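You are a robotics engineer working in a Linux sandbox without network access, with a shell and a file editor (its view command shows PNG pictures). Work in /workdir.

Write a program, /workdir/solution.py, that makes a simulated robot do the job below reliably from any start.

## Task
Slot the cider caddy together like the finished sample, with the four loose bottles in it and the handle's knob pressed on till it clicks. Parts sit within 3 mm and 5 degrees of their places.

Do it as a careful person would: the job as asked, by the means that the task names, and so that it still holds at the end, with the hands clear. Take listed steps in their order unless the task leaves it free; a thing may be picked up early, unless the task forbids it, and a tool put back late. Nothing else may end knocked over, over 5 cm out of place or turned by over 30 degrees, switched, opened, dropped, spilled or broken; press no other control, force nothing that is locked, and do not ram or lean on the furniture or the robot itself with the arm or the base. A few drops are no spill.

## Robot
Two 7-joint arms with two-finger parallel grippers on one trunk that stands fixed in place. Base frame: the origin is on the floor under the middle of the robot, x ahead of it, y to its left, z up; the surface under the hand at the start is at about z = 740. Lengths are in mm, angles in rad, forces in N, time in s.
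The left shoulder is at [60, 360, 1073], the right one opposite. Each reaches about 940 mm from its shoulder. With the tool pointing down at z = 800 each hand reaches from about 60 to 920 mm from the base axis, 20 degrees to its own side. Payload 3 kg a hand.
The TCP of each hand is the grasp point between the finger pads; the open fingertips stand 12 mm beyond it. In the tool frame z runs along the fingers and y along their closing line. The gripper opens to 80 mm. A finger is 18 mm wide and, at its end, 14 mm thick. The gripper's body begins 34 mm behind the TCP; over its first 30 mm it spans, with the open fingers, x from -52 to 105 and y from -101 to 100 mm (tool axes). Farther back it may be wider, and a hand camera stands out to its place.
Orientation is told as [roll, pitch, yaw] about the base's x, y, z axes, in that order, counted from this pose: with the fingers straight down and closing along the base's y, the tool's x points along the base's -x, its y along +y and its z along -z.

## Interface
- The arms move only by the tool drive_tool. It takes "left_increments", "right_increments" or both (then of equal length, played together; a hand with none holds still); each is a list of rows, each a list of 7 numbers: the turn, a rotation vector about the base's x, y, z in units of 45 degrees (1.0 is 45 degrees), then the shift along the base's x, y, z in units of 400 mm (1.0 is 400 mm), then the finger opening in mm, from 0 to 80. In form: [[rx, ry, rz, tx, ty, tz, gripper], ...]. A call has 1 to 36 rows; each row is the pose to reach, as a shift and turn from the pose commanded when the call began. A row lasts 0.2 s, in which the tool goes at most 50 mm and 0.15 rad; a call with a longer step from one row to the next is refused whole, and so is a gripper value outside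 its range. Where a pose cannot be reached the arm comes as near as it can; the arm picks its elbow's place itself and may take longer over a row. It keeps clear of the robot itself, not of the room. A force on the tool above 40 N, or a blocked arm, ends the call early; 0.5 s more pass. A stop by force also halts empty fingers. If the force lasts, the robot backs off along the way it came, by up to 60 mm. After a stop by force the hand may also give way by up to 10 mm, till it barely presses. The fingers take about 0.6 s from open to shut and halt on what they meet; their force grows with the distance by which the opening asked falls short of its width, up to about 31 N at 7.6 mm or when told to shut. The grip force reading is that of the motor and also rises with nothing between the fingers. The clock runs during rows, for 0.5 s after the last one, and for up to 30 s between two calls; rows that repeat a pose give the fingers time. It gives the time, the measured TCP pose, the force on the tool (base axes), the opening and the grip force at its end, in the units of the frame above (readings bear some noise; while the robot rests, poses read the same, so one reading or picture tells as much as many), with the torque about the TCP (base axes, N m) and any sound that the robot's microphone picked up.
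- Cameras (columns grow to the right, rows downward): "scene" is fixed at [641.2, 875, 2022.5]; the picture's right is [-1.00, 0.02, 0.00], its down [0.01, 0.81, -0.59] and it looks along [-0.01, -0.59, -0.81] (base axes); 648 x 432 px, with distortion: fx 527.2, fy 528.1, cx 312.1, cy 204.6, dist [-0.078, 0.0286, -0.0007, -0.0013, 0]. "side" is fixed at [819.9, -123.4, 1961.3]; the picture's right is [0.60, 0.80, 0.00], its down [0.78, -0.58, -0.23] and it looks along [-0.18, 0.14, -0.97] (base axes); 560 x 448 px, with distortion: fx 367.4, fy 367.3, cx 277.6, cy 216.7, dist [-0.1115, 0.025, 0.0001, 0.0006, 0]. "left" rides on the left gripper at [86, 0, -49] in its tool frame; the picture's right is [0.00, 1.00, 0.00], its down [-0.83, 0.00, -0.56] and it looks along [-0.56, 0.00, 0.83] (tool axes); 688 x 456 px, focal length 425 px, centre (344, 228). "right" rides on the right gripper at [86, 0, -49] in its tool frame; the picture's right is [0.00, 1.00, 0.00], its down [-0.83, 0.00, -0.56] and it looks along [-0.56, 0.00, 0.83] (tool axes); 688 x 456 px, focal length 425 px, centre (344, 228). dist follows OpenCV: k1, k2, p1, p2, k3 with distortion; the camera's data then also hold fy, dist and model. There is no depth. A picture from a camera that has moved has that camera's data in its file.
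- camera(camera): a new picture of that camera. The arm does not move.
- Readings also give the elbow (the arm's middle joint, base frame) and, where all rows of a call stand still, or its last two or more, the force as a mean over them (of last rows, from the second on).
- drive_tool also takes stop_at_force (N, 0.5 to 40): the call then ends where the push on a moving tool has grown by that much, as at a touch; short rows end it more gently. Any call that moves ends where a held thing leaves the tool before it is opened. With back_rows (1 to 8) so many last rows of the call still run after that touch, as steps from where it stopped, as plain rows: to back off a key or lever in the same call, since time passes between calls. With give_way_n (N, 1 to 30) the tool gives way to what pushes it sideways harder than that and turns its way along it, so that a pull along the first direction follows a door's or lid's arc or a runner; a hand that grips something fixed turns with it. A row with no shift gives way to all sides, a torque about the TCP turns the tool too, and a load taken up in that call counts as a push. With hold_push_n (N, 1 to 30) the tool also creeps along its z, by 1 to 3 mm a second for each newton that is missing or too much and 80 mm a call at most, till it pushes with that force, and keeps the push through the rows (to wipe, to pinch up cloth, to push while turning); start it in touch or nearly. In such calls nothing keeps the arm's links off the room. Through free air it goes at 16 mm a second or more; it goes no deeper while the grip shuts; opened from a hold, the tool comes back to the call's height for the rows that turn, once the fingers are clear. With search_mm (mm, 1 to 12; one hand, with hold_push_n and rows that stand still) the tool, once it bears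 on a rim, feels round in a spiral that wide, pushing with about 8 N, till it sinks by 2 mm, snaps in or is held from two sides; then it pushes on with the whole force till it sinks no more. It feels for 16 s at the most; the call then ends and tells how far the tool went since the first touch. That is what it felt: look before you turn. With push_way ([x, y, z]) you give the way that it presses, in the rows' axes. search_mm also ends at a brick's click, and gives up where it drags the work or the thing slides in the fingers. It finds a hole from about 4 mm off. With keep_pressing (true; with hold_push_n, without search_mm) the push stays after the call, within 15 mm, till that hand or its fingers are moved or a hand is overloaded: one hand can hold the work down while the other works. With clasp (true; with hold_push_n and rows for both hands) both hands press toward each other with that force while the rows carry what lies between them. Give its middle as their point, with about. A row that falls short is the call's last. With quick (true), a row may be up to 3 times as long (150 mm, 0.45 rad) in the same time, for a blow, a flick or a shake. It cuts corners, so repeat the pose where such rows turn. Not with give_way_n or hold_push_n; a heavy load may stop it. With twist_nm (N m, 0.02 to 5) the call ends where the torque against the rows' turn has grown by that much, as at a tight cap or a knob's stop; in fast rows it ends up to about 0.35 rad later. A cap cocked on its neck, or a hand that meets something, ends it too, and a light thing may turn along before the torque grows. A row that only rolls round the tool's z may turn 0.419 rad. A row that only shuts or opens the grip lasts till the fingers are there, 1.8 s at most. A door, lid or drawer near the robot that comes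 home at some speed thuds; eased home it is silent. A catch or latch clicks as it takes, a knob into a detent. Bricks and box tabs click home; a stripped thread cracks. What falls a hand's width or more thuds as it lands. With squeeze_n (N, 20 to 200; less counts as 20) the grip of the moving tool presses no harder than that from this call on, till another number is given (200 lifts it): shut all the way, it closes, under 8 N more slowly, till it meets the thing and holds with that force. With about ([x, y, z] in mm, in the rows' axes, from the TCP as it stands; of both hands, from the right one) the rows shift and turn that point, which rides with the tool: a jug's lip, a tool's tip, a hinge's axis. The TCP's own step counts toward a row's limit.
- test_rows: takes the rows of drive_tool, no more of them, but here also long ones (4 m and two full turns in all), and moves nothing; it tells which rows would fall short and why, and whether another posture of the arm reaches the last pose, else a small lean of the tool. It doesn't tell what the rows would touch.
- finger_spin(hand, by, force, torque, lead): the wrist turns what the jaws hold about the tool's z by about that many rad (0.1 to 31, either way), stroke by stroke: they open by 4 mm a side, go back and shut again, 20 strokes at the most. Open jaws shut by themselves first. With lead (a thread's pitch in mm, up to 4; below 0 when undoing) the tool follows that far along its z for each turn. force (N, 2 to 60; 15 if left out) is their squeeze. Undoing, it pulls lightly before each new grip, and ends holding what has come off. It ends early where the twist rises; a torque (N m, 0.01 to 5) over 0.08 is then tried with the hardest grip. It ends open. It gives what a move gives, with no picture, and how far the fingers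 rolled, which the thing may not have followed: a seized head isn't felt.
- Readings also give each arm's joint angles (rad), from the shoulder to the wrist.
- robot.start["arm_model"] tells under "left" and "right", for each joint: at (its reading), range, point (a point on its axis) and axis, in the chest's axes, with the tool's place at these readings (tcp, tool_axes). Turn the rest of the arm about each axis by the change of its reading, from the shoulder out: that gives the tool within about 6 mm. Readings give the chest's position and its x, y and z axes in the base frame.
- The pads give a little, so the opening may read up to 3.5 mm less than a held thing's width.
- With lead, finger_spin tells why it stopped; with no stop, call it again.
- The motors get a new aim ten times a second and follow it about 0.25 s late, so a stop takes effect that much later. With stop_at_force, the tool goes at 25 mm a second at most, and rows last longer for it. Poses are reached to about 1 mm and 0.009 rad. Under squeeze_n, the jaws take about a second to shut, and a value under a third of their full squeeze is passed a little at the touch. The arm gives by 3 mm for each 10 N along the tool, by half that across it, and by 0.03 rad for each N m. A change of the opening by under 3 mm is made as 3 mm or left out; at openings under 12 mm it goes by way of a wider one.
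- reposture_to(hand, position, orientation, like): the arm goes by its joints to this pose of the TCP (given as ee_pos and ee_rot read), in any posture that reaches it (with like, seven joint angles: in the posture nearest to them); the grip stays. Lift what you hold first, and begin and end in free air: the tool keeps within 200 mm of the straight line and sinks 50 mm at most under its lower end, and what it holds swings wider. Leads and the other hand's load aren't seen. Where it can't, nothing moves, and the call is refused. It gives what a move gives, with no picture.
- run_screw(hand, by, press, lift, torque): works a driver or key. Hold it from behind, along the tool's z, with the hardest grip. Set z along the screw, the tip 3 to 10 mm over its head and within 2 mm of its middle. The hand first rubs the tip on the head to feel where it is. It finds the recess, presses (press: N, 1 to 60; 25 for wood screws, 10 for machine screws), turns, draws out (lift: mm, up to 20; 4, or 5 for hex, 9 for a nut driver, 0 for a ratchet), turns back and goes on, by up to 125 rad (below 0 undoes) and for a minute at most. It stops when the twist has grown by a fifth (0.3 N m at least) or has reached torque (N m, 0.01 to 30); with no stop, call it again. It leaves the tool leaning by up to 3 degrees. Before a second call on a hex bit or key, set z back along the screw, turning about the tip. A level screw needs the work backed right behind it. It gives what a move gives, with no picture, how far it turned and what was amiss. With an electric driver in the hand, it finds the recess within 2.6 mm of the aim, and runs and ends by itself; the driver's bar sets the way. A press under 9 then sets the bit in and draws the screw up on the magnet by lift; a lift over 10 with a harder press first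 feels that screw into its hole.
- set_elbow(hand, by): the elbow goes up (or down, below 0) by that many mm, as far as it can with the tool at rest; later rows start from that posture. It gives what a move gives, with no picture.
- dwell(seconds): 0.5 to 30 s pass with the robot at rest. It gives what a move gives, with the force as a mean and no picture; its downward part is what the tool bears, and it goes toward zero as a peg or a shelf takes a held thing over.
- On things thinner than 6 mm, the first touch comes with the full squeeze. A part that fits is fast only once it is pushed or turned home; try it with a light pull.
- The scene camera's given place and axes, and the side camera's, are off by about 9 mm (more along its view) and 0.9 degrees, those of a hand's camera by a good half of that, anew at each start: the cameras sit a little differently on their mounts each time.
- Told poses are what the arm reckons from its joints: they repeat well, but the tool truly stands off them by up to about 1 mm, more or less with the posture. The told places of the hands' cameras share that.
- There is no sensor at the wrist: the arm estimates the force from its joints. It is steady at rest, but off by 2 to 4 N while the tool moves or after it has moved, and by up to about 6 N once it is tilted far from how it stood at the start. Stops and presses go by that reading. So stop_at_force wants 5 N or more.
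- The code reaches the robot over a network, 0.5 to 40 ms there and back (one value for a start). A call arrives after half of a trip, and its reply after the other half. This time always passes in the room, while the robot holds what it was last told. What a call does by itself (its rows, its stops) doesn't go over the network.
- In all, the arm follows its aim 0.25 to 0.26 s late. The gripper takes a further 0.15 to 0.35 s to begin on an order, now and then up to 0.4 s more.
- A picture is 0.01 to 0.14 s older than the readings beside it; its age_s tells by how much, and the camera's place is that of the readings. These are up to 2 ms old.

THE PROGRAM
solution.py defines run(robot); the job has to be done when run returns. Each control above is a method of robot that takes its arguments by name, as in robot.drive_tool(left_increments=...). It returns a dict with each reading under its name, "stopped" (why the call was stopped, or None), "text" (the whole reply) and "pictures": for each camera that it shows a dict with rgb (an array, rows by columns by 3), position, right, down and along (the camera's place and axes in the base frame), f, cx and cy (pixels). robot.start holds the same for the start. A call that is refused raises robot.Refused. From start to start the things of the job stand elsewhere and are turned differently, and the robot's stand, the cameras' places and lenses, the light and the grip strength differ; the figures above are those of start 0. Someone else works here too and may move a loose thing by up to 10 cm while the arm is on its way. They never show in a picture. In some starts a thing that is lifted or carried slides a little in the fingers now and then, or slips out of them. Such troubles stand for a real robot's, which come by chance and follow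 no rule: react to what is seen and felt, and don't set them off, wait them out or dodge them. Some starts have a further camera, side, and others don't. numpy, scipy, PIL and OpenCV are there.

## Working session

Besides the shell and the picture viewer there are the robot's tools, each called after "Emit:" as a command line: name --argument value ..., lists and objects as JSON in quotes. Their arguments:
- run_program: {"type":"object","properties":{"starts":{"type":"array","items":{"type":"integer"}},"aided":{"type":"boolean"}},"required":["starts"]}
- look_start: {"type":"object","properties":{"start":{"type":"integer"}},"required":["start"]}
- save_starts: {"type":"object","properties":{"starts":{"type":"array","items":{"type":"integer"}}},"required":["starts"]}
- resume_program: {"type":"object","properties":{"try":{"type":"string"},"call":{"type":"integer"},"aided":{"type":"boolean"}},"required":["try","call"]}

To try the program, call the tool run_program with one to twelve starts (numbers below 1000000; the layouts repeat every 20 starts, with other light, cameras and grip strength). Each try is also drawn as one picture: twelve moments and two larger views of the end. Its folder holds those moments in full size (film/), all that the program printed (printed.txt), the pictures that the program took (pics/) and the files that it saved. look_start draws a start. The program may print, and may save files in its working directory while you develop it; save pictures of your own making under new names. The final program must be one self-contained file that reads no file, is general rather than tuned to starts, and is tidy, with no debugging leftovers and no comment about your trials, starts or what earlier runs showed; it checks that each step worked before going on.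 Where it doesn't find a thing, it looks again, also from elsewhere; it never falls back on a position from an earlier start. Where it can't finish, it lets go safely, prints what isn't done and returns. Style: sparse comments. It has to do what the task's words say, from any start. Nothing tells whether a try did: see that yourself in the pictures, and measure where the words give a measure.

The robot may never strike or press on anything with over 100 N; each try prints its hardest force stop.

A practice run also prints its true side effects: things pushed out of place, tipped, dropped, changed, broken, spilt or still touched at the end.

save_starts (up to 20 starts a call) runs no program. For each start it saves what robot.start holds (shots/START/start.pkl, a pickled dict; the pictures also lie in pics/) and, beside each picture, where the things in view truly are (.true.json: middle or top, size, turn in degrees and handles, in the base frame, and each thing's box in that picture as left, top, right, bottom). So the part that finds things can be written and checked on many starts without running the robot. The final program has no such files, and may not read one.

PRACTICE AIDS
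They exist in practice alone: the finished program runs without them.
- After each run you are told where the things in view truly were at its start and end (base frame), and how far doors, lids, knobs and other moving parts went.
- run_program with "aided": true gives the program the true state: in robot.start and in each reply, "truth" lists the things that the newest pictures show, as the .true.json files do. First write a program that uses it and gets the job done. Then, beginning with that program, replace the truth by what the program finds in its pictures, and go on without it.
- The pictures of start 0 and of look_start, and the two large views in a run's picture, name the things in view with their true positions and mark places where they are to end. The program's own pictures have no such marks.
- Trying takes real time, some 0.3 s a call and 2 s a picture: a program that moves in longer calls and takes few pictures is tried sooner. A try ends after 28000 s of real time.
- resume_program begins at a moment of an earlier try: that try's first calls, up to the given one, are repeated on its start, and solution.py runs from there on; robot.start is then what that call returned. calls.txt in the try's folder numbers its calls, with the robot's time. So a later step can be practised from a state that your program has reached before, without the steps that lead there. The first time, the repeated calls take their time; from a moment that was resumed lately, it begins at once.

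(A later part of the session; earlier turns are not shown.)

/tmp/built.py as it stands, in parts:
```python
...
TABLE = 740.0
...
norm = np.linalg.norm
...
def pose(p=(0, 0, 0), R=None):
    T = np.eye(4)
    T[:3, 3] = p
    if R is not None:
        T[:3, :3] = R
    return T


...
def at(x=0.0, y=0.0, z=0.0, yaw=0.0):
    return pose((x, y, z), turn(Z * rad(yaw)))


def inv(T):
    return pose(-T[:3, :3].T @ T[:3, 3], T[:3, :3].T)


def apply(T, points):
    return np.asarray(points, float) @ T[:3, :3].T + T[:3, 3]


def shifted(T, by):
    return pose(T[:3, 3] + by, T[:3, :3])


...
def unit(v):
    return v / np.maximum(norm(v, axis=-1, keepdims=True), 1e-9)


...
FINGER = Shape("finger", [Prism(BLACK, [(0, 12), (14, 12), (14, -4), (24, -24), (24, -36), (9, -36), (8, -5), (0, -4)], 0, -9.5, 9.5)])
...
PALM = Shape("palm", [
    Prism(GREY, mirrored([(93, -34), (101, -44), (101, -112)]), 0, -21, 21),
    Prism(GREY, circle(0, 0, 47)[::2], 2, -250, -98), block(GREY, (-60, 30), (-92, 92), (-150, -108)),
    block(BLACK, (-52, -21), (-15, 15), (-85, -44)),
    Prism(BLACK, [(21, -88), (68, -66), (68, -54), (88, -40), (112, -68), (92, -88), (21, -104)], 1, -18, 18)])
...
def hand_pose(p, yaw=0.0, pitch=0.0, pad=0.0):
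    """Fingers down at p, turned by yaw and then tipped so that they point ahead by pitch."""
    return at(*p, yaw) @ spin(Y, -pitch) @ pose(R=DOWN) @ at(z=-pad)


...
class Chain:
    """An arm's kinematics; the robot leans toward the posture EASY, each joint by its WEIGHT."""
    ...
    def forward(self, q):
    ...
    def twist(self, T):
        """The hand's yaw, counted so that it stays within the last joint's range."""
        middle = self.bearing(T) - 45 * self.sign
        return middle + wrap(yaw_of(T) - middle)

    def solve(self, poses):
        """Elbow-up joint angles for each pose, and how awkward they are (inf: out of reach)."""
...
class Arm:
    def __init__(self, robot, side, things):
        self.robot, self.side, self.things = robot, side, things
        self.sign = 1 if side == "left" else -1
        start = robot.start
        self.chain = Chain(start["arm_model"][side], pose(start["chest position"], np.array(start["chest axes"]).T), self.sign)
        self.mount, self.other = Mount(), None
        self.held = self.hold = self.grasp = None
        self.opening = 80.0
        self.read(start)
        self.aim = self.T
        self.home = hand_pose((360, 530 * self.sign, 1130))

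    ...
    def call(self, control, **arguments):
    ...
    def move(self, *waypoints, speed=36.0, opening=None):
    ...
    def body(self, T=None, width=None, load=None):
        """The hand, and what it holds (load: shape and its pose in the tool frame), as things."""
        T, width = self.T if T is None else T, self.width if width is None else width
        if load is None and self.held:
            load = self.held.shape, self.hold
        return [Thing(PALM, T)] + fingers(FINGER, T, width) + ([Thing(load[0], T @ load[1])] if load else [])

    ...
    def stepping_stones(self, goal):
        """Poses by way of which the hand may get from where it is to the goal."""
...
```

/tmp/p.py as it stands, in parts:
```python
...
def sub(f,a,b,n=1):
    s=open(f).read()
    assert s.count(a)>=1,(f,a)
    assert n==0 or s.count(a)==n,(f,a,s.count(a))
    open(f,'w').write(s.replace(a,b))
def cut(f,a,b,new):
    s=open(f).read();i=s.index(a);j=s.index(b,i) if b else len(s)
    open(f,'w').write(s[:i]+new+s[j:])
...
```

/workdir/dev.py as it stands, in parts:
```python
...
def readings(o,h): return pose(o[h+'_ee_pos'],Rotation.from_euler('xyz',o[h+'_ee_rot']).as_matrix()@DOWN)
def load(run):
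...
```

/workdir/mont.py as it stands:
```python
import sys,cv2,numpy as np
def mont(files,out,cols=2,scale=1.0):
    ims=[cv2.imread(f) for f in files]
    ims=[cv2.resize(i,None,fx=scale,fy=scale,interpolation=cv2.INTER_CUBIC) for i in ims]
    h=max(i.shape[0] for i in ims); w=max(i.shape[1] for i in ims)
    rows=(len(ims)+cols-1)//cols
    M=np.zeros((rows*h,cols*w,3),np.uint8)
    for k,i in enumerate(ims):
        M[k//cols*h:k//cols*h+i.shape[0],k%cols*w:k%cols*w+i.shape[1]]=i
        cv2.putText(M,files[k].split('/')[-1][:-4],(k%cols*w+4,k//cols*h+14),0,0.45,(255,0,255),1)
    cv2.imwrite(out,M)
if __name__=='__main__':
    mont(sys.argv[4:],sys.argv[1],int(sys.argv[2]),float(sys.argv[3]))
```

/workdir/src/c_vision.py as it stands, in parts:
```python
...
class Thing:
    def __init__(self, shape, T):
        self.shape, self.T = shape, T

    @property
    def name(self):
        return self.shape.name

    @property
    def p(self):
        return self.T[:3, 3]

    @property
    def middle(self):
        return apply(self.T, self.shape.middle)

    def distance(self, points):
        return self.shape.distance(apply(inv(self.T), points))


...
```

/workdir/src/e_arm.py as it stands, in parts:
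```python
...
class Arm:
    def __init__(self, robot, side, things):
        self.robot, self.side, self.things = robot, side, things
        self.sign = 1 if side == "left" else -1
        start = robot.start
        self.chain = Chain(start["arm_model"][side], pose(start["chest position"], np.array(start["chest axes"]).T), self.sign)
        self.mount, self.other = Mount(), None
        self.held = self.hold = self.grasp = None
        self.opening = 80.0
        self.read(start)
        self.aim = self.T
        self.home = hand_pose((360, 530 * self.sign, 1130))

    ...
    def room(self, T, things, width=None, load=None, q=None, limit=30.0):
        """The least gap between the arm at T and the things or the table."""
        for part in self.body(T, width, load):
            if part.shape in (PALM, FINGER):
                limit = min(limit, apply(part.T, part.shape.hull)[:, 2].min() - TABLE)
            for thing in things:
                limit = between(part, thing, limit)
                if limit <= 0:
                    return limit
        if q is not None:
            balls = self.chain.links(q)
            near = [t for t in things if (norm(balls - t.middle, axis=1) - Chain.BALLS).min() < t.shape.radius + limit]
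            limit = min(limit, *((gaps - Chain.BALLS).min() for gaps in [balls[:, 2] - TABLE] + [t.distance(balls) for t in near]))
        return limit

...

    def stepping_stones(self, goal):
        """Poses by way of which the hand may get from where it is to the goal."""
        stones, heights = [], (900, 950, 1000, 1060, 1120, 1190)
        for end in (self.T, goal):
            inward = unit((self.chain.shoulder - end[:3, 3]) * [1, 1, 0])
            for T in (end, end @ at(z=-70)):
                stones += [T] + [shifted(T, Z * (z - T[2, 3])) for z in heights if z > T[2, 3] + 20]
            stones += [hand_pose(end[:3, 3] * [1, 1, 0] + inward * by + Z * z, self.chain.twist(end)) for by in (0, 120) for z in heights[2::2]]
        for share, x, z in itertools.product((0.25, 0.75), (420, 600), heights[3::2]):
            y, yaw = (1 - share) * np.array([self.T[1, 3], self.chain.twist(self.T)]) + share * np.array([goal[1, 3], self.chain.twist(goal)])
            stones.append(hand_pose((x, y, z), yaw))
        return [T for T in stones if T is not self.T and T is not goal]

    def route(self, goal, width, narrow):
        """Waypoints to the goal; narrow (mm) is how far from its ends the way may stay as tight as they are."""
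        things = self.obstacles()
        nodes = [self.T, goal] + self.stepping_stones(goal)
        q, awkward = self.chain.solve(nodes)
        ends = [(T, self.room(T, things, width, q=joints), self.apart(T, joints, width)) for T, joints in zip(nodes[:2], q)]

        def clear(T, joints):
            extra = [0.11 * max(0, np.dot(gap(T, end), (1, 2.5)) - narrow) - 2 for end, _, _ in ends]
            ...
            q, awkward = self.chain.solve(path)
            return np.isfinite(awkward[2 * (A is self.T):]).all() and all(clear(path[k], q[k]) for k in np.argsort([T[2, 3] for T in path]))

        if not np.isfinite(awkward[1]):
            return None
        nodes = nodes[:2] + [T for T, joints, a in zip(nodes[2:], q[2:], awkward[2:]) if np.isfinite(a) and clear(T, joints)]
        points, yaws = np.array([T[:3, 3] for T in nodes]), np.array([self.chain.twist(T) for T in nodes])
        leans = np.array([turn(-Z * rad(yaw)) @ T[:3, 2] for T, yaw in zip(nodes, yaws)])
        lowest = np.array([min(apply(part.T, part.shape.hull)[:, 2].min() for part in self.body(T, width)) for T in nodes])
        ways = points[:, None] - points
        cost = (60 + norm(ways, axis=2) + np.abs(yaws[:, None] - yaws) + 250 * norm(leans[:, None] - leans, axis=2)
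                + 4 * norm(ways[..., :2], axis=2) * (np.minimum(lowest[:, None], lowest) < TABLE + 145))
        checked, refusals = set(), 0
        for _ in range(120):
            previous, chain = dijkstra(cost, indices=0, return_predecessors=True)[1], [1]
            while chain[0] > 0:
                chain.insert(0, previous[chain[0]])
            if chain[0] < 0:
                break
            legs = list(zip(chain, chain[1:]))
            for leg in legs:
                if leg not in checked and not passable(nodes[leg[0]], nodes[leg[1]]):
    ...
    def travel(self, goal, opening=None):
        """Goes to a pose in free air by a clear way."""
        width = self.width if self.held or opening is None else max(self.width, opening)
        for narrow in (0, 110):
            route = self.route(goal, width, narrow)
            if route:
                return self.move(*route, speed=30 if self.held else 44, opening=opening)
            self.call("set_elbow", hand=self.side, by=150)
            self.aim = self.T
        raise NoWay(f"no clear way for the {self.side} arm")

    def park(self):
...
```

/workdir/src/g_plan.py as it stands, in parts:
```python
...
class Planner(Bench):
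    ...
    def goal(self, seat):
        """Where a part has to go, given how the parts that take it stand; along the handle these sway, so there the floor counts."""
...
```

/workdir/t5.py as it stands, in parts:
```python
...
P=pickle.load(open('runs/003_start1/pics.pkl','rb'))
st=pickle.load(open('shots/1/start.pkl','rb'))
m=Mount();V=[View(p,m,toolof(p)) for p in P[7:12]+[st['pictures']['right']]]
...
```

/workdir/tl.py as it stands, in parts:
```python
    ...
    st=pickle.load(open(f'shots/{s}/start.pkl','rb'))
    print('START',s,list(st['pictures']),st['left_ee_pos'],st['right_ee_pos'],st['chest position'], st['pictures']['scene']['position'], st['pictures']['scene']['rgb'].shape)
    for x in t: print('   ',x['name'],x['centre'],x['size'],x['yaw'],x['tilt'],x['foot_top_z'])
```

```bash
cd /workdir && cat p.py bexp.sh; cat > q.py <<'E'
from p import *
sub(E_,'''            if part.shape in (PALM, FINGER):
                limit = min(limit, apply(part.T, part.shape.hull)[:, 2].min() - TABLE)
''','''            limit = min(limit, part.lowest - TABLE)
''')
sub(C,'''    def distance(self, points):
        return self.shape.distance(apply(inv(self.T), points))
''','''    @property
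    def hull(self):
        return apply(self.T, self.shape.hull)

    @property
    def lowest(self):
        return self.hull[:, 2].min()

    def distance(self, points):
        return self.shape.distance(apply(inv(self.T), points))
''')
sub(E_,'hand_pose((360, 530 * self.sign, 1130))','hand_pose((290, 610 * self.sign, 1130))')
cut(E_,'    def stepping_stones','    def route','''    def stepping_stones(self, goal):
        """Poses by way of which the hand may get from where it is to the goal."""
        stones, heights = [], (820, 860, 900, 940, 980, 1020, 1060, 1120, 1190)[0 if self.held else 2:]
        for end in (self.T, goal):
            inward = unit((self.chain.shoulder - end[:3, 3]) * [1, 1, 0])
            for T in (end, end @ at(z=-70)):
                stones += [T] + [shifted(T, Z * (z - T[2, 3])) for z in heights if z > T[2, 3] + 20]
            stones += [hand_pose(end[:3, 3] * [1, 1, 0] + inward * by + Z * z, self.chain.twist(end)) for by in (0, 120) for z in heights[::-2]]
        for share, x, z in itertools.product((0.25, 0.75), (420, 600), heights[::-2]):
            y, yaw = (1 - share) * np.array([self.T[1, 3], self.chain.twist(self.T)]) + share * np.array([goal[1, 3], self.chain.twist(goal)])
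            stones.append(hand_pose((x, y, z), yaw))
        return [T for T in stones if T is not self.T and T is not goal]

''')
sub(E_,'''        lowest = np.array([min(apply(part.T, part.shape.hull)[:, 2].min() for part in self.body(T, width)) for T in nodes])
        ways = points[:, None] - points
        cost = (60 + norm(ways, axis=2) + np.abs(yaws[:, None] - yaws) + 250 * norm(leans[:, None] - leans, axis=2)
                + 4 * norm(ways[..., :2], axis=2) * (np.minimum(lowest[:, None], lowest) < TABLE + 145))
        checked, refusals = set(), 0
        for _ in range(120):''','''        lowest = np.array([min(part.lowest for part in self.body(T, width)) for T in nodes]) - TABLE
        ways = points[:, None] - points
        cost = 60 + norm(ways, axis=2) + np.abs(yaws[:, None] - yaws) + 250 * norm(leans[:, None] - leans, axis=2)
        if self.held:
            cost *= 1 + (lowest[:, None] + lowest) / 200
        else:
            cost += 4 * norm(ways[..., :2], axis=2) * (np.minimum(lowest[:, None], lowest) < 145)
        checked, refusals = set(), 0
        for _ in range(200):''')
sub(E_,'''        for narrow in (0, 110):
            route = self.route(goal, width, narrow)
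            if route:
                return self.move(*route, speed=30 if self.held else 44, opening=opening)
            self.call("set_elbow", hand=self.side, by=150)
            self.aim = self.T
''','''        for narrow in (0, 110):
            route = self.route(goal, width, narrow)
            if route:
                return self.move(*route, speed=30 if self.held else 44, opening=opening)
            if np.abs(self.q - self.chain.solve([self.T])[0][0]).max() > 0.5:
                self.call("set_elbow", hand=self.side, by=150)
                self.aim = self.T
''')
E
python3 q.py; grep -n "set_elbow" -B3 -A3 runs/019_start1/calls.txt | head -60; tail -30 runs/019_start1/notes.txt | cut -c1-260
```

```text
import re
def sub(f,a,b,n=1):
    s=open(f).read()
    assert s.count(a)>=1,(f,a)
    assert n==0 or s.count(a)==n,(f,a,s.count(a))
    open(f,'w').write(s.replace(a,b))
def cut(f,a,b,new):
    s=open(f).read();i=s.index(a);j=s.index(b,i) if b else len(s)
    open(f,'w').write(s[:i]+new+s[j:])
G='/workdir/src/g_plan.py';H='/workdir/src/h_job.py';E_='/workdir/src/e_arm.py';F='/workdir/src/f_bench.py';D='/workdir/src/d_search.py';C='/workdir/src/c_vision.py';B='/workdir/src/b_parts.py';A='/workdir/src/a_geometry.py'
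cd /workdir; cat src/*.py exp.py hooks.py > solution.py
572-572 864.0 s drive_tool
573-573 865.8 s drive_tool
574-574 867.9 s drive_tool
575:575 871.7 s set_elbow
576-576 872.3 s test_rows
577-577 880.0 s drive_tool
578-578 882.1 s drive_tool
--
1088-1088 1632.5 s test_rows
1089-1089 1632.6 s test_rows
1090-1090 1632.7 s test_rows
1091:1091 1634.0 s set_elbow
1092-1092 1634.1 s test_rows
1093-1093 1634.2 s test_rows
1094-1094 1634.2 s test_rows
1095-1095 1634.3 s test_rows
1096-1096 1634.4 s test_rows
1097-1097 1634.4 s test_rows
1098:1098 1635.2 s set_elbow
1099-1099 1635.4 s test_rows
1100-1100 1635.4 s test_rows
1101-1101 1635.5 s test_rows
1102-1102 1635.6 s test_rows
1103-1103 1635.6 s test_rows
1104-1104 1635.7 s test_rows
1105:1105 1636.5 s set_elbow
1106-1106 1636.6 s test_rows
1107-1107 1636.7 s test_rows
1108-1108 1636.8 s test_rows
1109-1109 1636.8 s test_rows
1110-1110 1636.9 s test_rows
1111-1111 1637.0 s test_rows
1112:1112 1637.8 s set_elbow
1113-1113 1637.9 s test_rows
1114-1114 1637.9 s test_rows
1115-1115 1638.0 s test_rows
1116-1116 1638.0 s test_rows
1117-1117 1638.1 s test_rows
1118-1118 1638.1 s test_rows
1119:1119 1639.0 s set_elbow
1120-1120 1639.0 s test_rows
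1121-1121 1639.1 s test_rows
1122-1122 1639.2 s test_rows
1123-1123 1639.2 s test_rows
1124-1124 1639.2 s test_rows
1125-1125 1639.3 s test_rows
1126:1126 1640.1 s set_elbow
1127-1127 1641.9 s test_rows
1128-1128 1646.5 s drive_tool
1129-1129 1652.1 s reposture_to
press 13.8 1.0 -0.4 [ 0.63 -0.12 -0.2 ] [ -4.5 -14.8   2.7] [ 4.9 13.2  1.1] 26.9
press 15.3 0.7 -0.3 [ 0.64 -0.12 -0.2 ] [ -4.2 -16.6   1.3] [ 4.  14.7  1.5] 26.6
  REPLY 195 ['heard snap']
watch 0.87 floor 0.78/36 [ 0.6  0.4  0.1  0.   0.  -0. ] knob 0.69/55 [-0.7  0.1  0.6  0.5 -0.7 -0. ]
centre 0.7015278839650799
watch 0.89 floor 0.96/24 [ 0.2 -0.1  0.1  0.   0.   0.1] knob 0.83/12 [ 0.6 -0.  -0.1 -0.1 -0.9  0. ]
backed up 180 12 [ 0.73  0.38  0.08 -0.   -0.01  0.01]
watch 0.83 floor 0.44/82 [-0.2  0.2 -0.1  0.   0.  -0. ] knob 0.86/85 [ 0.3 -0.  -0.3  0.1 -0.1 -0.2]
placed knob [0.51 0.23] [ 0.28 -0.09 -0.44  0.1  -0.2  -0.15]
--- step 5 call 1037 pic 56 cpu 31
watch 0.88 floor 0.78/245 [-0.4 -0.4 -0.2 -0.  -0.  -0. ] floor 0.78/245 [-0.4 -0.4 -0.2 -0.  -0.  -0. ] lower divider 0.69/88 [-2.2 -0.5 -0.3 -0.1 -0.1  0. ] upper divider 0.86/125 [-0.6  2.3  0.   2.1 -0.1  0.1] end 0.87/663 [-0.5  0.4  0.2  0.2  0.1  0.1] e
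inspect lower divider 3.6/0.3 upper divider 1.8/2.7 end 1.1/0.3 end 0.3/0.6 peg 0.7/0.6 peg 1.1/0.8 rail 0.7/0.4 rail 0.9/0.9 bottle 1.2/0.1 bottle 1.8/1.2 bottle 1.2/1.4 bottle 0.7/0.9 handle 1.5/0.2 knob 1.1/0.6
correct lower divider [3.61 0.3 ] 14
--- step 6 call 1054 pic 60 cpu 35
watch 0.84 floor 0.61/193 [ 0.5  0.8 -0.2  0.  -0.1  0. ] floor 0.61/193 [ 0.5  0.8 -0.2  0.  -0.1  0. ] lower divider 0.39/75 [ 0.6  0.7  0.   0.  -0.   0.2] upper divider 0.56/174 [ 0.6 -0.5 -0.2  0.1 -0.1  0. ] end 0.85/690 [ 0.7 -0.3 -0.3  0.   0.1  0.1] e
inspect lower divider 3.5/0.3 upper divider 1.6/2.8 end 1.1/0.3 end 0.3/0.5 peg 1.1/0.8 peg 1.2/0.9 rail 0.6/0.2 rail 0.8/0.8 bottle 1.7/0.1 bottle 1.9/1.2 bottle 1.0/1.3 bottle 0.9/0.9 handle 1.6/0.1 knob 1.0/0.6
correct lower divider [3.53 0.35] 14
--- step 7 call 1070 pic 64 cpu 39
  REPLY 274 ['right hand out of reach, approached as far as the arm can row 1']
  REPLY 281 ['right hand out of reach, approached as far as the arm can row 1']
  raise no clear way for the right arm ['_adv', 'advance', 'inspect', 'glance', 'approach', 'travel']
  REPLY 288 ['right hand out of reach, approached as far as the arm can row 1']
  REPLY 295 ['right hand out of reach, approached as far as the arm can row 1']
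  raise no clear way for the right arm ['_adv', 'advance', 'inspect', 'glance', 'approach', 'travel']
  REPLY 302 ['right hand out of reach, approached as far as the arm can row 1']
  REPLY 309 ['right hand out of reach, approached as far as the arm can row 1']
  raise no clear way for the right arm ['_adv', 'advance', 'inspect', 'glance', 'approach', 'travel']
  raise the right camera cannot get a view of the floor ['build', '_adv', 'advance', 'inspect', 'glance', 'approach']
watch 0.85 floor 0.62/151 [-0.3  1.  -1.4  0.1 -0.1 -0. ] floor 0.62/151 [-0.3  1.  -1.4  0.1 -0.1 -0. ] lower divider 0.38/47 [ 0.2  0.7 -1.4  0.2  0.3  0.1] upper divider 0.65/98 [ 0.7 -0.4 -1.5 -0.6 -0.6  0.2] end 0.84/531 [ 1.2  0.4 -1.4 -0.  -0.2 -0. ] en
inspect lower divider 2.9/0.4 upper divider 1.1/2.8 end 1.2/0.3 end 0.3/0.6 peg 1.1/0.9 peg 1.3/1.1 rail 0.6/0.2 rail 0.7/0.8 bottle 1.0/0.2 bottle 1.9/1.2 bottle 1.0/1.3 bottle 0.7/0.9 handle 1.9/0.1 knob 1.2/0.9
```

```bash
cd /workdir && python3 - <<'E'
from dev import *
log=pickle.load(open('runs/019_start1/log.pkl','rb'))
for k in range(255,300):
    n,kw,o=log[k]
    if n=='test_rows': print(k,np.round(kw['right_increments'][-1],2),o['text'][:400].replace('\n',' | '))
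    elif o and 'right_ee_pos' in o: print(k,n,o['right_ee_pos'],o['right_ee_rot'],o['right_joint angles'])
print(np.array(pickle.load(open('shots/1/start.pkl','rb'))['arm_model']['right']['range']))
E
```

```text
255 drive_tool [390.4, -466.9, 1121.5] [0.0, 0.005, 0.286] [0.576, -0.904, -0.691, 2.525, -0.532, 1.419, -0.093]
256 drive_tool [359.7, -529.8, 1130.4] [-0.002, 0.0, 0.0] [0.419, -0.944, -0.703, 2.51, -0.557, 1.463, 0.026]Traceback (most recent call last):
  File "<stdin>", line 5, in <module>
KeyError: 'right_increments'
```

```bash
cd /workdir && python3 - <<'E'
from dev import *
log=pickle.load(open('runs/019_start1/log.pkl','rb'))
for k in range(257,292):
    n,kw,o=log[k]
    if n=='test_rows': print(k,list(kw)[0][0],np.round(list(kw.values())[0][-1],2),o['text'][:330].replace('\n',' | '))
    elif o and 'right_ee_pos' in o: print(k,n,o['right_ee_pos'],o['right_ee_rot'],o['right_joint angles'])
print(np.array(pickle.load(open('shots/1/start.pkl','rb'))['arm_model']['right']['range']))
E
```

```text
257 l [ 0.    0.09 -0.    0.41 -1.06 -0.21 80.  ] every row is in reach
258 drive_tool [359.8, -529.7, 1130.4] [-0.002, 0.0, 0.0] [0.419, -0.944, -0.703, 2.51, -0.557, 1.463, 0.024]
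260 l [-0.54 -0.45 -2.17  0.24  0.39 -0.14 80.  ] every row is in reach
261 drive_tool [359.6, -529.8, 1130.4] [-0.002, 0.0, 0.0] [0.419, -0.944, -0.703, 2.51, -0.557, 1.463, 0.024]
263 l [ 0.46  0.38  2.19 -0.64  0.67  0.35 80.  ] every row is in reach
264 drive_tool [359.8, -529.8, 1130.3] [-0.002, 0.0, 0.0] [0.419, -0.944, -0.702, 2.51, -0.557, 1.463, 0.024]
265 r [ 0.46 -0.39  2.19  0.64  1.21 -0.35 80.  ] every row is in reach
266 drive_tool [617.8, -47.3, 990.3] [0.004, -0.412, 1.745] [2.512, -0.723, -1.929, 1.909, -0.365, 0.846, -1.077]
268 r [-0.5  -0.42  1.31  0.09  0.33  0.14 80.  ] right hand would fall short: row 9, 10, 11, 12, 13 (row 9: joint 1 at its end (1 is at the shoulder); short by 13.0 mm and 0.087 rad; another posture of the arm reaches the last pose)
269 r [-0.5  -0.42  1.31  0.09  0.33  0.14 80.  ] right hand would fall short: row 10, 11, 12, 13, 14 (row 10: joint 1 at its end (1 is at the shoulder); short by 6.0 mm and 0.035 rad; another posture of the arm reaches the last pose)
270 r [-0.5  -0.42  1.31  0.09  0.33  0.14 80.  ] right hand would fall short: row 8, 9, 10, 11, 12, 13, 14, 15 (row 8: joint 1 at its end (1 is at the shoulder); short by 5.0 mm and 0.035 rad; another posture of the arm reaches the last pose)
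271 r [-0.5  -0.42  1.31  0.09  0.33  0.14 80.  ] right hand would fall short: row 10, 11, 12, 13, 14 (row 10: joint 1 at its end (1 is at the shoulder); short by 3.0 mm and 0.017 rad; another posture of the arm reaches the last pose)
272 r [-0.5  -0.42  1.31  0.09  0.33  0.14 80.  ] right hand would fall short: row 10, 11, 12, 13, 14 (row 10: joint 1 at its end (1 is at the shoulder); short by 4.0 mm and 0.017 rad; another posture of the arm reaches the last pose)
273 r [-0.5  -0.42  1.31  0.09  0.33  0.14 80.  ] right hand would fall short: row 12, 13, 14, 15, 16, 17 (row 12: joint 1 at its end (1 is at the shoulder); short by 5.0 mm and 0.035 rad; another posture of the arm reaches the last pose)
274 set_elbow [617.8, -46.9, 990.8] [0.002, -0.414, 1.743] [2.862, -0.421, -2.365, 1.92, 0.15, 0.81, -1.407]
275 r [-0.5  -0.42  1.31  0.09  0.33  0.14 80.  ] right hand would fall short: row 9, 10, 11, 12, 13 (row 9: joint 1 at its end (1 is at the shoulder); short by 13.0 mm and 0.105 rad; another posture of the arm reaches the last pose)
276 r [-0.5  -0.42  1.31  0.09  0.33  0.14 80.  ] right hand would fall short: row 10, 11, 12, 13, 14 (row 10: joint 1 at its end (1 is at the shoulder); short by 6.0 mm and 0.035 rad; another posture of the arm reaches the last pose)
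277 r [-0.5  -0.42  1.31  0.09  0.33  0.14 80.  ] right hand would fall short: row 8, 9, 10, 11, 12, 13, 14, 15 (row 8: joint 1 at its end (1 is at the shoulder); short by 5.0 mm and 0.035 rad; another posture of the arm reaches the last pose)
278 r [-0.5  -0.42  1.31  0.09  0.33  0.14 80.  ] right hand would fall short: row 10, 11, 12, 13, 14 (row 10: joint 1 at its end (1 is at the shoulder); short by 3.0 mm and 0.017 rad; another posture of the arm reaches the last pose)
279 r [-0.5  -0.42  1.31  0.09  0.33  0.14 80.  ] right hand would fall short: row 10, 11, 12, 13, 14 (row 10: joint 1 at its end (1 is at the shoulder); short by 4.0 mm and 0.017 rad; another posture of the arm reaches the last pose)
280 r [-0.5  -0.42  1.31  0.09  0.33  0.14 80.  ] right hand would fall short: row 12, 13, 14, 15, 16, 17 (row 12: joint 1 at its end (1 is at the shoulder); short by 5.0 mm and 0.035 rad; another posture of the arm reaches the last pose)
281 set_elbow [617.8, -47.1, 990.6] [0.002, -0.412, 1.743] [2.861, -0.422, -2.363, 1.92, 0.147, 0.81, -1.405]
282 r [-0.43 -0.51  1.74  0.1   0.38  0.14 80.  ] right hand would fall short: row 9, 10, 11, 12, 13, 14, 15, 16 (row 9: joint 1 at its end (1 is at the shoulder); short by 9.0 mm and 0.07 rad; another posture of the arm reaches the last pose)
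283 r [-0.43 -0.51  1.74  0.1   0.38  0.14 80.  ] right hand would fall short: row 11, 12, 13, 14, 15, 16, 17 (row 11: joint 1 at its end (1 is at the shoulder); short by 8.0 mm and 0.07 rad; another posture of the arm reaches the last pose)
284 r [-0.43 -0.51  1.74  0.1   0.38  0.14 80.  ] right hand would fall short: row 9, 10, 11, 12, 13, 14, 15, 16, 17, 18 (row 9: joint 1 at its end (1 is at the shoulder); short by 12.0 mm and 0.105 rad; another posture of the arm reaches the last pose)
285 r [-0.43 -0.51  1.74  0.1   0.38  0.14 80.  ] right hand would fall short: row 11, 12, 13, 14, 15, 16 (row 11: joint 1 at its end (1 is at the shoulder); short by 13.0 mm and 0.105 rad; another posture of the arm reaches the last pose)
286 r [-0.43 -0.51  1.74  0.1   0.38  0.14 80.  ] right hand would fall short: row 11, 12, 13, 14, 15, 16, 17 (row 11: joint 1 at its end (1 is at the shoulder); short by 3.0 mm and 0.035 rad; another posture of the arm reaches the last pose)
287 r [-0.43 -0.51  1.74  0.1   0.38  0.14 80.  ] right hand would fall short: row 19, 20, 21, 22, 23 (row 19: joint 1 at its end (1 is at the shoulder); short by 18.0 mm and 0.0 rad; another posture of the arm reaches the last pose)
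288 set_elbow [617.8, -47.1, 990.7] [0.002, -0.412, 1.743] [2.861, -0.422, -2.363, 1.92, 0.147, 0.81, -1.405]
289 r [-0.43 -0.51  1.74  0.1   0.38  0.14 80.  ] right hand would fall short: row 9, 10, 11, 12, 13, 14, 15, 16 (row 9: joint 1 at its end (1 is at the shoulder); short by 9.0 mm and 0.07 rad; another posture of the arm reaches the last pose)
290 r [-0.43 -0.51  1.74  0.1   0.38  0.14 80.  ] right hand would fall short: row 11, 12, 13, 14, 15, 16, 17 (row 11: joint 1 at its end (1 is at the shoulder); short by 8.0 mm and 0.07 rad; another posture of the arm reaches the last pose)
291 r [-0.43 -0.51  1.74  0.1   0.38  0.14 80.  ] right hand would fall short: row 9, 10, 11, 12, 13, 14, 15, 16, 17, 18 (row 9: joint 1 at its end (1 is at the shoulder); short by 12.0 mm and 0.105 rad; another posture of the arm reaches the last pose)
[[-2.86  2.86]
 [-1.73  1.73]
 [-2.86  2.86]
 [ 0.1   3.04]
 [-2.86  2.86]
 [-0.58  3.12]
 [-3.65  2.08]]
```

```bash
cd /workdir && cat > tq.py <<'E'
from dev import *
st=pickle.load(open('shots/1/start.pkl','rb'))
ch={h:Chain(st['arm_model'][h],pose(st['chest position'],np.array(st['chest axes']).T),s) for h,s in(('left',1),('right',-1))}
for d in sys.argv[1:]:
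    log=pickle.load(open(d+'/log.pkl','rb'));print(d)
    for h in ch:
        rows=[(k,readings(o,h),np.array(o[h+'_joint angles'])) for k,(n,kw,o) in enumerate(log) if n=='drive_tool' and o and h+'_increments' in kw]
        if not rows: continue
        q,_=ch[h].solve([r[1] for r in rows]);Q=np.array([r[2] for r in rows])
        e=norm(ch[h].forward(q)[2][:,3]-ch[h].forward(Q)[2][:,3],axis=1)
        dq=np.abs(q-Q).max(1)
        print(' ',h,len(rows),'elbow off pct',np.percentile(e,[50,90,99]).round(),'dq>1.2:',[(rows[k][0],int(e[k])) for k in np.flatnonzero(dq>1.2)][:12], 'home',ch[h].solve([hand_pose((290,610*ch[h].sign,1130))])[0][0] if d==sys.argv[1] else '')
E
python3 tq.py runs/015_* runs/016_* runs/019* runs/012_start14
```

```text
runs/015_start1
  left 420 elbow off pct [ 47. 209. 251.] dq>1.2: [(105, 75), (119, 172), (121, 199), (123, 209), (124, 209), (125, 208), (126, 228), (127, 228), (128, 209), (130, 121), (131, 205), (134, 222)] home [-0.5  -0.73 -0.27  2.56 -0.18  1.3  -0.65]
  right 256 elbow off pct [ 95. 167. 234.] dq>1.2: [(88, 209), (89, 269), (476, 235), (481, 233), (482, 228), (485, 225), (486, 224), (487, 225), (488, 223), (491, 222), (492, 225), (545, 76)] home [-0.5  -0.73 -0.27  2.56 -0.18  1.3  -0.65]
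runs/015_start14
  left 146 elbow off pct [ 90. 221. 274.] dq>1.2: [(75, 171), (76, 261), (320, 87), (323, 137), (365, 210), (371, 206), (372, 206), (375, 205), (376, 203), (377, 204), (380, 203), (381, 203)] home 
  right 113 elbow off pct [ 66. 124. 237.] dq>1.2: [(88, 193), (89, 264), (258, 93), (263, 94), (266, 94), (267, 93), (268, 110), (271, 111), (272, 110), (273, 110), (274, 113), (275, 112)] home 
runs/016_start1
  left 31 elbow off pct [42. 52. 57.] dq>1.2: [] home 
  right 45 elbow off pct [45. 62. 65.] dq>1.2: [] home 
runs/016_start14
  left 62 elbow off pct [22. 51. 58.] dq>1.2: [] home 
  right 99 elbow off pct [ 71. 110. 140.] dq>1.2: [] home 
runs/016_start22
  left 41 elbow off pct [63. 82. 83.] dq>1.2: [] home 
  right 103 elbow off pct [40. 65. 77.] dq>1.2: [] home 
runs/016_start3
  left 83 elbow off pct [31. 87. 97.] dq>1.2: [] home 
  right 74 elbow off pct [40. 86. 94.] dq>1.2: [] home 
runs/016_start45
  left 62 elbow off pct [26. 49. 53.] dq>1.2: [] home 
  right 81 elbow off pct [104. 138. 164.] dq>1.2: [(103, 23), (104, 29), (105, 35), (106, 48), (112, 95), (113, 110), (114, 120), (115, 120), (116, 130), (117, 129), (118, 110), (119, 54)] home 
runs/016_start66
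  left 103 elbow off pct [21. 56. 63.] dq>1.2: [] home 
  right 67 elbow off pct [42. 78. 87.] dq>1.2: [] home 
runs/019_start1
  left 94 elbow off pct [ 77. 153. 233.] dq>1.2: [(4, 62), (7, 66), (8, 56), (67, 130), (68, 130), (97, 103), (114, 199), (116, 211), (117, 209), (118, 212), (119, 225), (120, 225)] home 
  right 72 elbow off pct [111. 166. 197.] dq>1.2: [(14, 181), (17, 181), (54, 43), (57, 43), (138, 109), (145, 158), (146, 158), (249, 150), (252, 119), (266, 90), (311, 185)] home 
runs/012_start14
  left 215 elbow off pct [ 13.  59. 190.] dq>1.2: [(75, 192), (76, 266), (311, 266)] home 
  right 159 elbow off pct [ 23. 270. 302.] dq>1.2: [(88, 193), (89, 263), (324, 300), (330, 301), (333, 294), (334, 293), (335, 293), (338, 298), (339, 301), (340, 299), (341, 295), (344, 297)] home 
```

```bash
cd /workdir && cat > tq2.py <<'E'
from dev import *
st=pickle.load(open('shots/1/start.pkl','rb'))
ch={h:Chain(st['arm_model'][h],pose(st['chest position'],np.array(st['chest axes']).T),s) for h,s in(('left',1),('right',-1))}
for d in sys.argv[1:]:
    log=pickle.load(open(d+'/log.pkl','rb'));print(d)
    for h in ch:
        rows=[(k,readings(o,h),np.array(o[h+'_joint angles']),n) for k,(n,kw,o) in enumerate(log) if o and (n=='drive_tool' and h+'_increments' in kw and len(kw[h+'_increments'])>14 and 'stop_at_force' not in kw or n=='set_elbow' and kw['hand']==h)]
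        if not rows: continue
        q,_=ch[h].solve([r[1] for r in rows]);Q=np.array([r[2] for r in rows])
        a,b=ch[h].forward(q)[2][:,3],ch[h].forward(Q)[2][:,3]
        for r,x,y,u,v in zip(rows,a,b,q,Q):
            if norm(x-y)>150 or r[3]=='set_elbow': print(' ',h[0],r[0],r[3][:3],r[1][:3,3].round(),r[1][:3,2].round(1),'model',x.round(),'real',y.round(),u.round(1),v.round(1))
E
python3 tq2.py runs/015_start1 runs/012_start14 | cut -c1-200 | head -50
```

```text
runs/015_start1
  l 75 dri [ 460.  429. 1066.] [-0.  0. -1.] model [   6.  349. 1395.] real [  46.  204. 1359.] [-0.2 -0.4  0.   2.5 -0.   1.  -1.1] [-1.1 -0.6  0.8  2.5  0.5  1.2 -1.5]
  l 119 dri [451.  89. 832.] [-0.  0. -1.] model [ 233.  333. 1349.] real [ 134.  192. 1343.] [-0.1  0.3  0.7  2.5 -0.5  0.5 -0.8] [-1.7 -0.4  2.3  2.4  0.6  0.5 -1.6]
  l 143 dri [687.  96. 840.] [ 0.  0. -1.] model [ 336.  337. 1246.] real [ 260.  160. 1236.] [-0.1  0.8  0.6  1.7 -0.5  0.9 -0.9] [-2.2 -0.8  2.5  1.6  0.6  0.9 -1.6]
  l 154 dri [587.  40. 790.] [ 0. -0. -1.] model [ 328.  322. 1256.] real [ 208.  128. 1248.] [-0.   0.8  0.6  1.9 -0.6  0.7 -0.8] [-2.  -0.8  2.5  1.9  0.8  0.7 -1.6]
  l 168 dri [741. 341. 876.] [ 0.  0. -1.] model [ 314.  405. 1273.] real [ 307.  210. 1225.] [-0.3  0.7  0.4  1.7 -0.3  0.9 -0.3] [-2.4 -0.9  2.2  1.6  0.8  1.1 -0.9]
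  l 179 dri [594.  98. 844.] [ 0.  0. -1.] model [ 293.  346. 1302.] real [ 192.  148. 1283.] [-0.1  0.6  0.6  2.  -0.5  0.7 -0.9] [-1.9 -0.7  2.3  2.   0.7  0.8 -1.7]
  l 204 dri [ 360.  530. 1130.] [-0. -0. -1.] model [ -69.  317. 1370.] real [  43.  170. 1338.] [-0.4 -0.7 -0.1  2.5 -0.1  1.3 -0.4] [-1.2 -0.8  0.6  2.5  0.4  1.4 -0.9]
  l 575 set [715. 595. 905.] [-0. -0. -1.] model [ 289.  469. 1278.] real [ 311.  408. 1276.] [-0.5  0.6  0.2  1.6 -0.1  0.9  0.1] [-0.1  0.7 -0.3  1.6  0.2  0.9 -0.1]
  l 786 dri [768. 487. 970.] [ 0.4  0.  -0.9] model [ 266.  435. 1315.] real [ 300.  261. 1271.] [-0.5  0.5  0.3  1.8 -0.2  0.5 -0. ] [ 0.7  0.8 -1.   1.7  1.   0.8 -0.7]
  l 797 dri [620.  67. 989.] [-0.3 -0.3 -0.9] model [ 283.  371. 1311.] real [ 226.  223. 1318.] [-0.3  0.6  0.8  1.7  0.   1.1 -1.8] [ 0.9  0.5 -0.7  1.7  0.7  1.3 -2.3]
  l 828 dri [ 359.  529. 1130.] [ 0.  0. -1.] model [ -71.  316. 1369.] real [ -96.  609. 1217.] [-0.4 -0.7 -0.1  2.6 -0.1  1.3 -0.4] [ 0.8 -1.3 -0.8  2.5 -0.8  1.7  0.3]
  l 1106 dri [ 501.  450. 1130.] [-0.3 -0.  -0.9] model [ 104.  361. 1397.] real [ 107.  559. 1328.] [-0.4 -0.1  0.2  2.  -0.   1.6 -0.2] [-1.7  0.7  1.9  2.  -0.6  1.8  0.3]
  l 1127 dri [ 620.  200. 1103.] [ 0. -0. -1.] model [ 166.  341. 1381.] real [ 276.  530. 1250.] [-0.1  0.1  0.4  1.9 -0.   1.2 -1.3] [-1.   1.   1.8  1.8 -1.   1.6 -0.7]
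  l 1130 dri [ 615.  281. 1116.] [ 0.2  0.  -1. ] model [ 116.  344. 1394.] real [ 241.  592. 1215.] [-0.1 -0.1  0.3  2.1 -0.1  1.  -2.7] [-1.2  1.2  1.9  2.  -1.2  1.7 -2. ]
  l 1133 dri [ 389.  502. 1128.] [-0.  0. -1.] model [ -55.  330. 1377.] real [ -57.  623. 1228.] [-0.3 -0.6 -0.1  2.5 -0.1  1.3 -0.7] [-2.2  1.2  2.3  2.4 -0.8  1.7  0.1]
  l 1189 dri [ 360.  530. 1129.] [ 0. -0. -1.] model [ -70.  317. 1369.] real [  17.  193. 1351.] [-0.4 -0.7 -0.1  2.6 -0.1  1.3 -0.5] [-1.1 -0.8  0.5  2.5  0.3  1.3 -0.8]
  l 1205 dri [ 361.  530. 1130.] [-0. -0. -1.] model [ -68.  317. 1370.] real [-117.  524. 1293.] [-0.4 -0.7 -0.1  2.5 -0.1  1.3 -0.5] [-2.6  1.   2.4  2.5 -0.6  1.5  0.1]
  r 88 dri [ 463. -306. 1057.] [-0.  -0.1 -1. ] model [  15. -343. 1396.] real [  71. -539. 1346.] [-0.  -0.4  0.2  2.5 -0.   1.1 -1.1] [-1.9  0.7  2.2  2.5 -0.7  1.3 -0.5]
  r 237 dri [ 360. -530. 1129.] [ 0.  0. -1.] model [ -69. -317. 1370.] real [-113. -560. 1265.] [-0.4 -0.7 -0.1  2.5 -0.1  1.3 -0.5] [ 0.6 -1.1 -0.8  2.5 -0.7  1.6  0.2]
  r 465 dri [ 677. -352.  847.] [-0.3  0.5 -0.8] model [ 307. -519. 1216.] real [ 334. -356. 1250.] [-0.8  0.9  0.8  1.6 -0.1  1.2 -2.1] [ 0.1  0.8 -0.3  1.6  0.7  1.4 -2.6]
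  r 476 dri [572.  -3. 833.] [ 0.1  0.6 -0.8] model [ 346. -428. 1216.] real [ 251. -232. 1305.] [-0.5  0.9  0.9  2.1 -0.7  0.1 -0.6] [ 0.6  0.5 -0.   2.1  1.4  0.5 -2.1]
  r 530 dri [ 360. -530. 1130.] [-0.  0. -1.] model [ -70. -317. 1370.] real [-118. -487. 1316.] [-0.4 -0.7 -0.1  2.5 -0.1  1.3 -0.4] [ 0.4 -0.9 -0.7  2.5 -0.5  1.4 -0. ]
  r 563 dri [ 360. -530. 1130.] [ 0.  0. -1.] model [ -70. -317. 1370.] real [-117. -480. 1320.] [-0.4 -0.7 -0.1  2.5 -0.1  1.3 -0.5] [ 0.4 -0.9 -0.7  2.5 -0.5  1.4 -0. ]
  r 599 dri [ 360. -530. 1130.] [-0.  0. -1.] model [ -70. -317. 1369.] real [-118. -475. 1322.] [-0.4 -0.7 -0.1  2.5 -0.1  1.3 -0.4] [ 0.3 -0.9 -0.7  2.5 -0.5  1.4 -0. ]
  r 623 dri [ 360. -530. 1130.] [-0.  0. -1.] model [ -70. -317. 1370.] real [-117. -470. 1325.] [-0.4 -0.7 -0.1  2.5 -0.1  1.3 -0.5] [ 0.3 -0.9 -0.6  2.5 -0.5  1.4 -0. ]
  r 784 dri [ 360. -530. 1130.] [ 0.  0. -1.] model [ -71. -317. 1369.] real [-118. -471. 1323.] [-0.4 -0.7 -0.1  2.5 -0.1  1.3 -0.5] [ 0.3 -0.9 -0.6  2.5 -0.5  1.4 -0. ]
  r 819 dri [ 360. -530. 1130.] [ 0.  0. -1.] model [ -70. -317. 1370.] real [-117. -469. 1325.] [-0.4 -0.7 -0.1  2.5 -0.1  1.3 -0.4] [ 0.3 -0.9 -0.6  2.5 -0.5  1.4 -0. ]
  r 831 dri [620. -47. 991.] [-0.1  0.4 -0.9] model [ 257. -364. 1333.] real [ 186. -195. 1325.] [-0.3  0.5  0.8  1.9  0.1  0.8 -1.4] [ 1.2  0.5 -0.9  1.8  0.9  1.1 -1.9]
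  r 837 dri [ 360. -530. 1130.] [ 0. -0. -1.] model [ -70. -317. 1370.] real [-116. -470. 1325.] [-0.4 -0.7 -0.1  2.5 -0.1  1.3 -0.4] [ 0.3 -0.9 -0.6  2.5 -0.5  1.4 -0. ]
  r 1007 dri [ 360. -530. 1130.] [ 0. -0. -1.] model [ -70. -317. 1370.] real [-116. -461. 1329.] [-0.4 -0.7 -0.1  2.5 -0.1  1.3 -0.4] [ 0.3 -0.9 -0.6  2.5 -0.5  1.4 -0.1]
  r 1263 dri [ 420. -611.  952.] [-0.1  0.4 -0.9] model [ 129. -418. 1387.] real [  35. -531. 1350.] [-0.7  0.  -0.   2.3  0.3  1.1 -2.6] [ 0.9 -0.5 -1.6  2.3 -0.2  1.1 -2.2]
runs/012_start14
  l 75 dri [ 445.  401. 1084.] [ 0. -0. -1.] model [ -26.  350. 1388.] real [ -22.  535. 1337.] [-0.1 -0.5 -0.   2.6  0.   1.1 -1. ] [-2.3  0.8  2.3  2.5 -0.5  1.2 -0.5]
  l 271 dri [624. 508. 943.] [ 0.  0. -1.] model [ 210.  423. 1356.] real [ 178.  562. 1301.] [-0.6  0.3  0.3  2.1 -0.1  0.8 -1.4] [-1.4  0.7  1.2  2.  -0.8  1.  -1. ]
  l 311 dri [ 360.  530. 1131.] [-0.  0. -1.] model [ -69.  317. 1370.] real [-112.  559. 1267.] [-0.4 -0.7 -0.1  2.5 -0.1  1.3 -0.4] [-2.5  1.1  2.3  2.5 -0.7  1.6  0.2]
  r 88 dri [ 444. -365. 1066.] [-0. -0. -1.] model [ -17. -348. 1390.] real [   4. -534. 1343.] [-0.1 -0.5  0.1  2.6  0.   1.1 -1. ] [-2.2  0.7  2.3  2.5 -0.6  1.2 -0.5]
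  r 149 set [ 360. -530. 1130.] [ 0.  0. -1.] model [ -70. -317. 1369.] real [ -59. -296. 1370.] [-0.4 -0.7 -0.1  2.6 -0.1  1.3 -0.4] [-0.5 -0.7 -0.   2.6 -0.   1.3 -0.5]
  r 324 dri [588. -93. 833.] [ 0.   0.6 -0.8] model [ 321. -510. 1198.] real [ 250. -240. 1310.] [-0.8  1.   1.1  2.2 -0.6  0.4 -1. ] [ 0.7  0.5 -0.3  2.1  1.3  0.8 -2.2]
```

```bash
cd /workdir && python3 mont.py v/a.png 3 0.8 shots/2/pics/000_scene.png shots/7/pics/000_scene.png shots/8/pics/000_scene.png shots/17/pics/000_scene.png $(ls shots/*/pics/000_side.png | head -2) && python3 - <<'E'
from dev import *
st=pickle.load(open('shots/1/start.pkl','rb'))
ch=Chain(st['arm_model']['left'],pose(st['chest position'],np.array(st['chest axes']).T),1)
for p,y in(((430,780,1040),30),((480,740,1040),30),((400,840,1040),45),((520,700,1060),20)):
    print(p,ch.solve([hand_pose(p,y)]))
E
```

```text
(430, 780, 1040) (array([[-0.76,  0.07, -0.09,  2.07,  0.01,  1.01, -0.33]]), array([0.]))
(480, 740, 1040) (array([[-0.7 ,  0.09, -0.04,  2.04,  0.  ,  1.01, -0.21]]), array([0.]))
(400, 840, 1040) (array([[-0.84,  0.15, -0.12,  1.96,  0.02,  1.03, -0.18]]), array([0.]))
(520, 700, 1060) (array([[-0.64,  0.08,  0.01,  1.99, -0.  ,  1.06, -0.29]]), array([0.]))
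```

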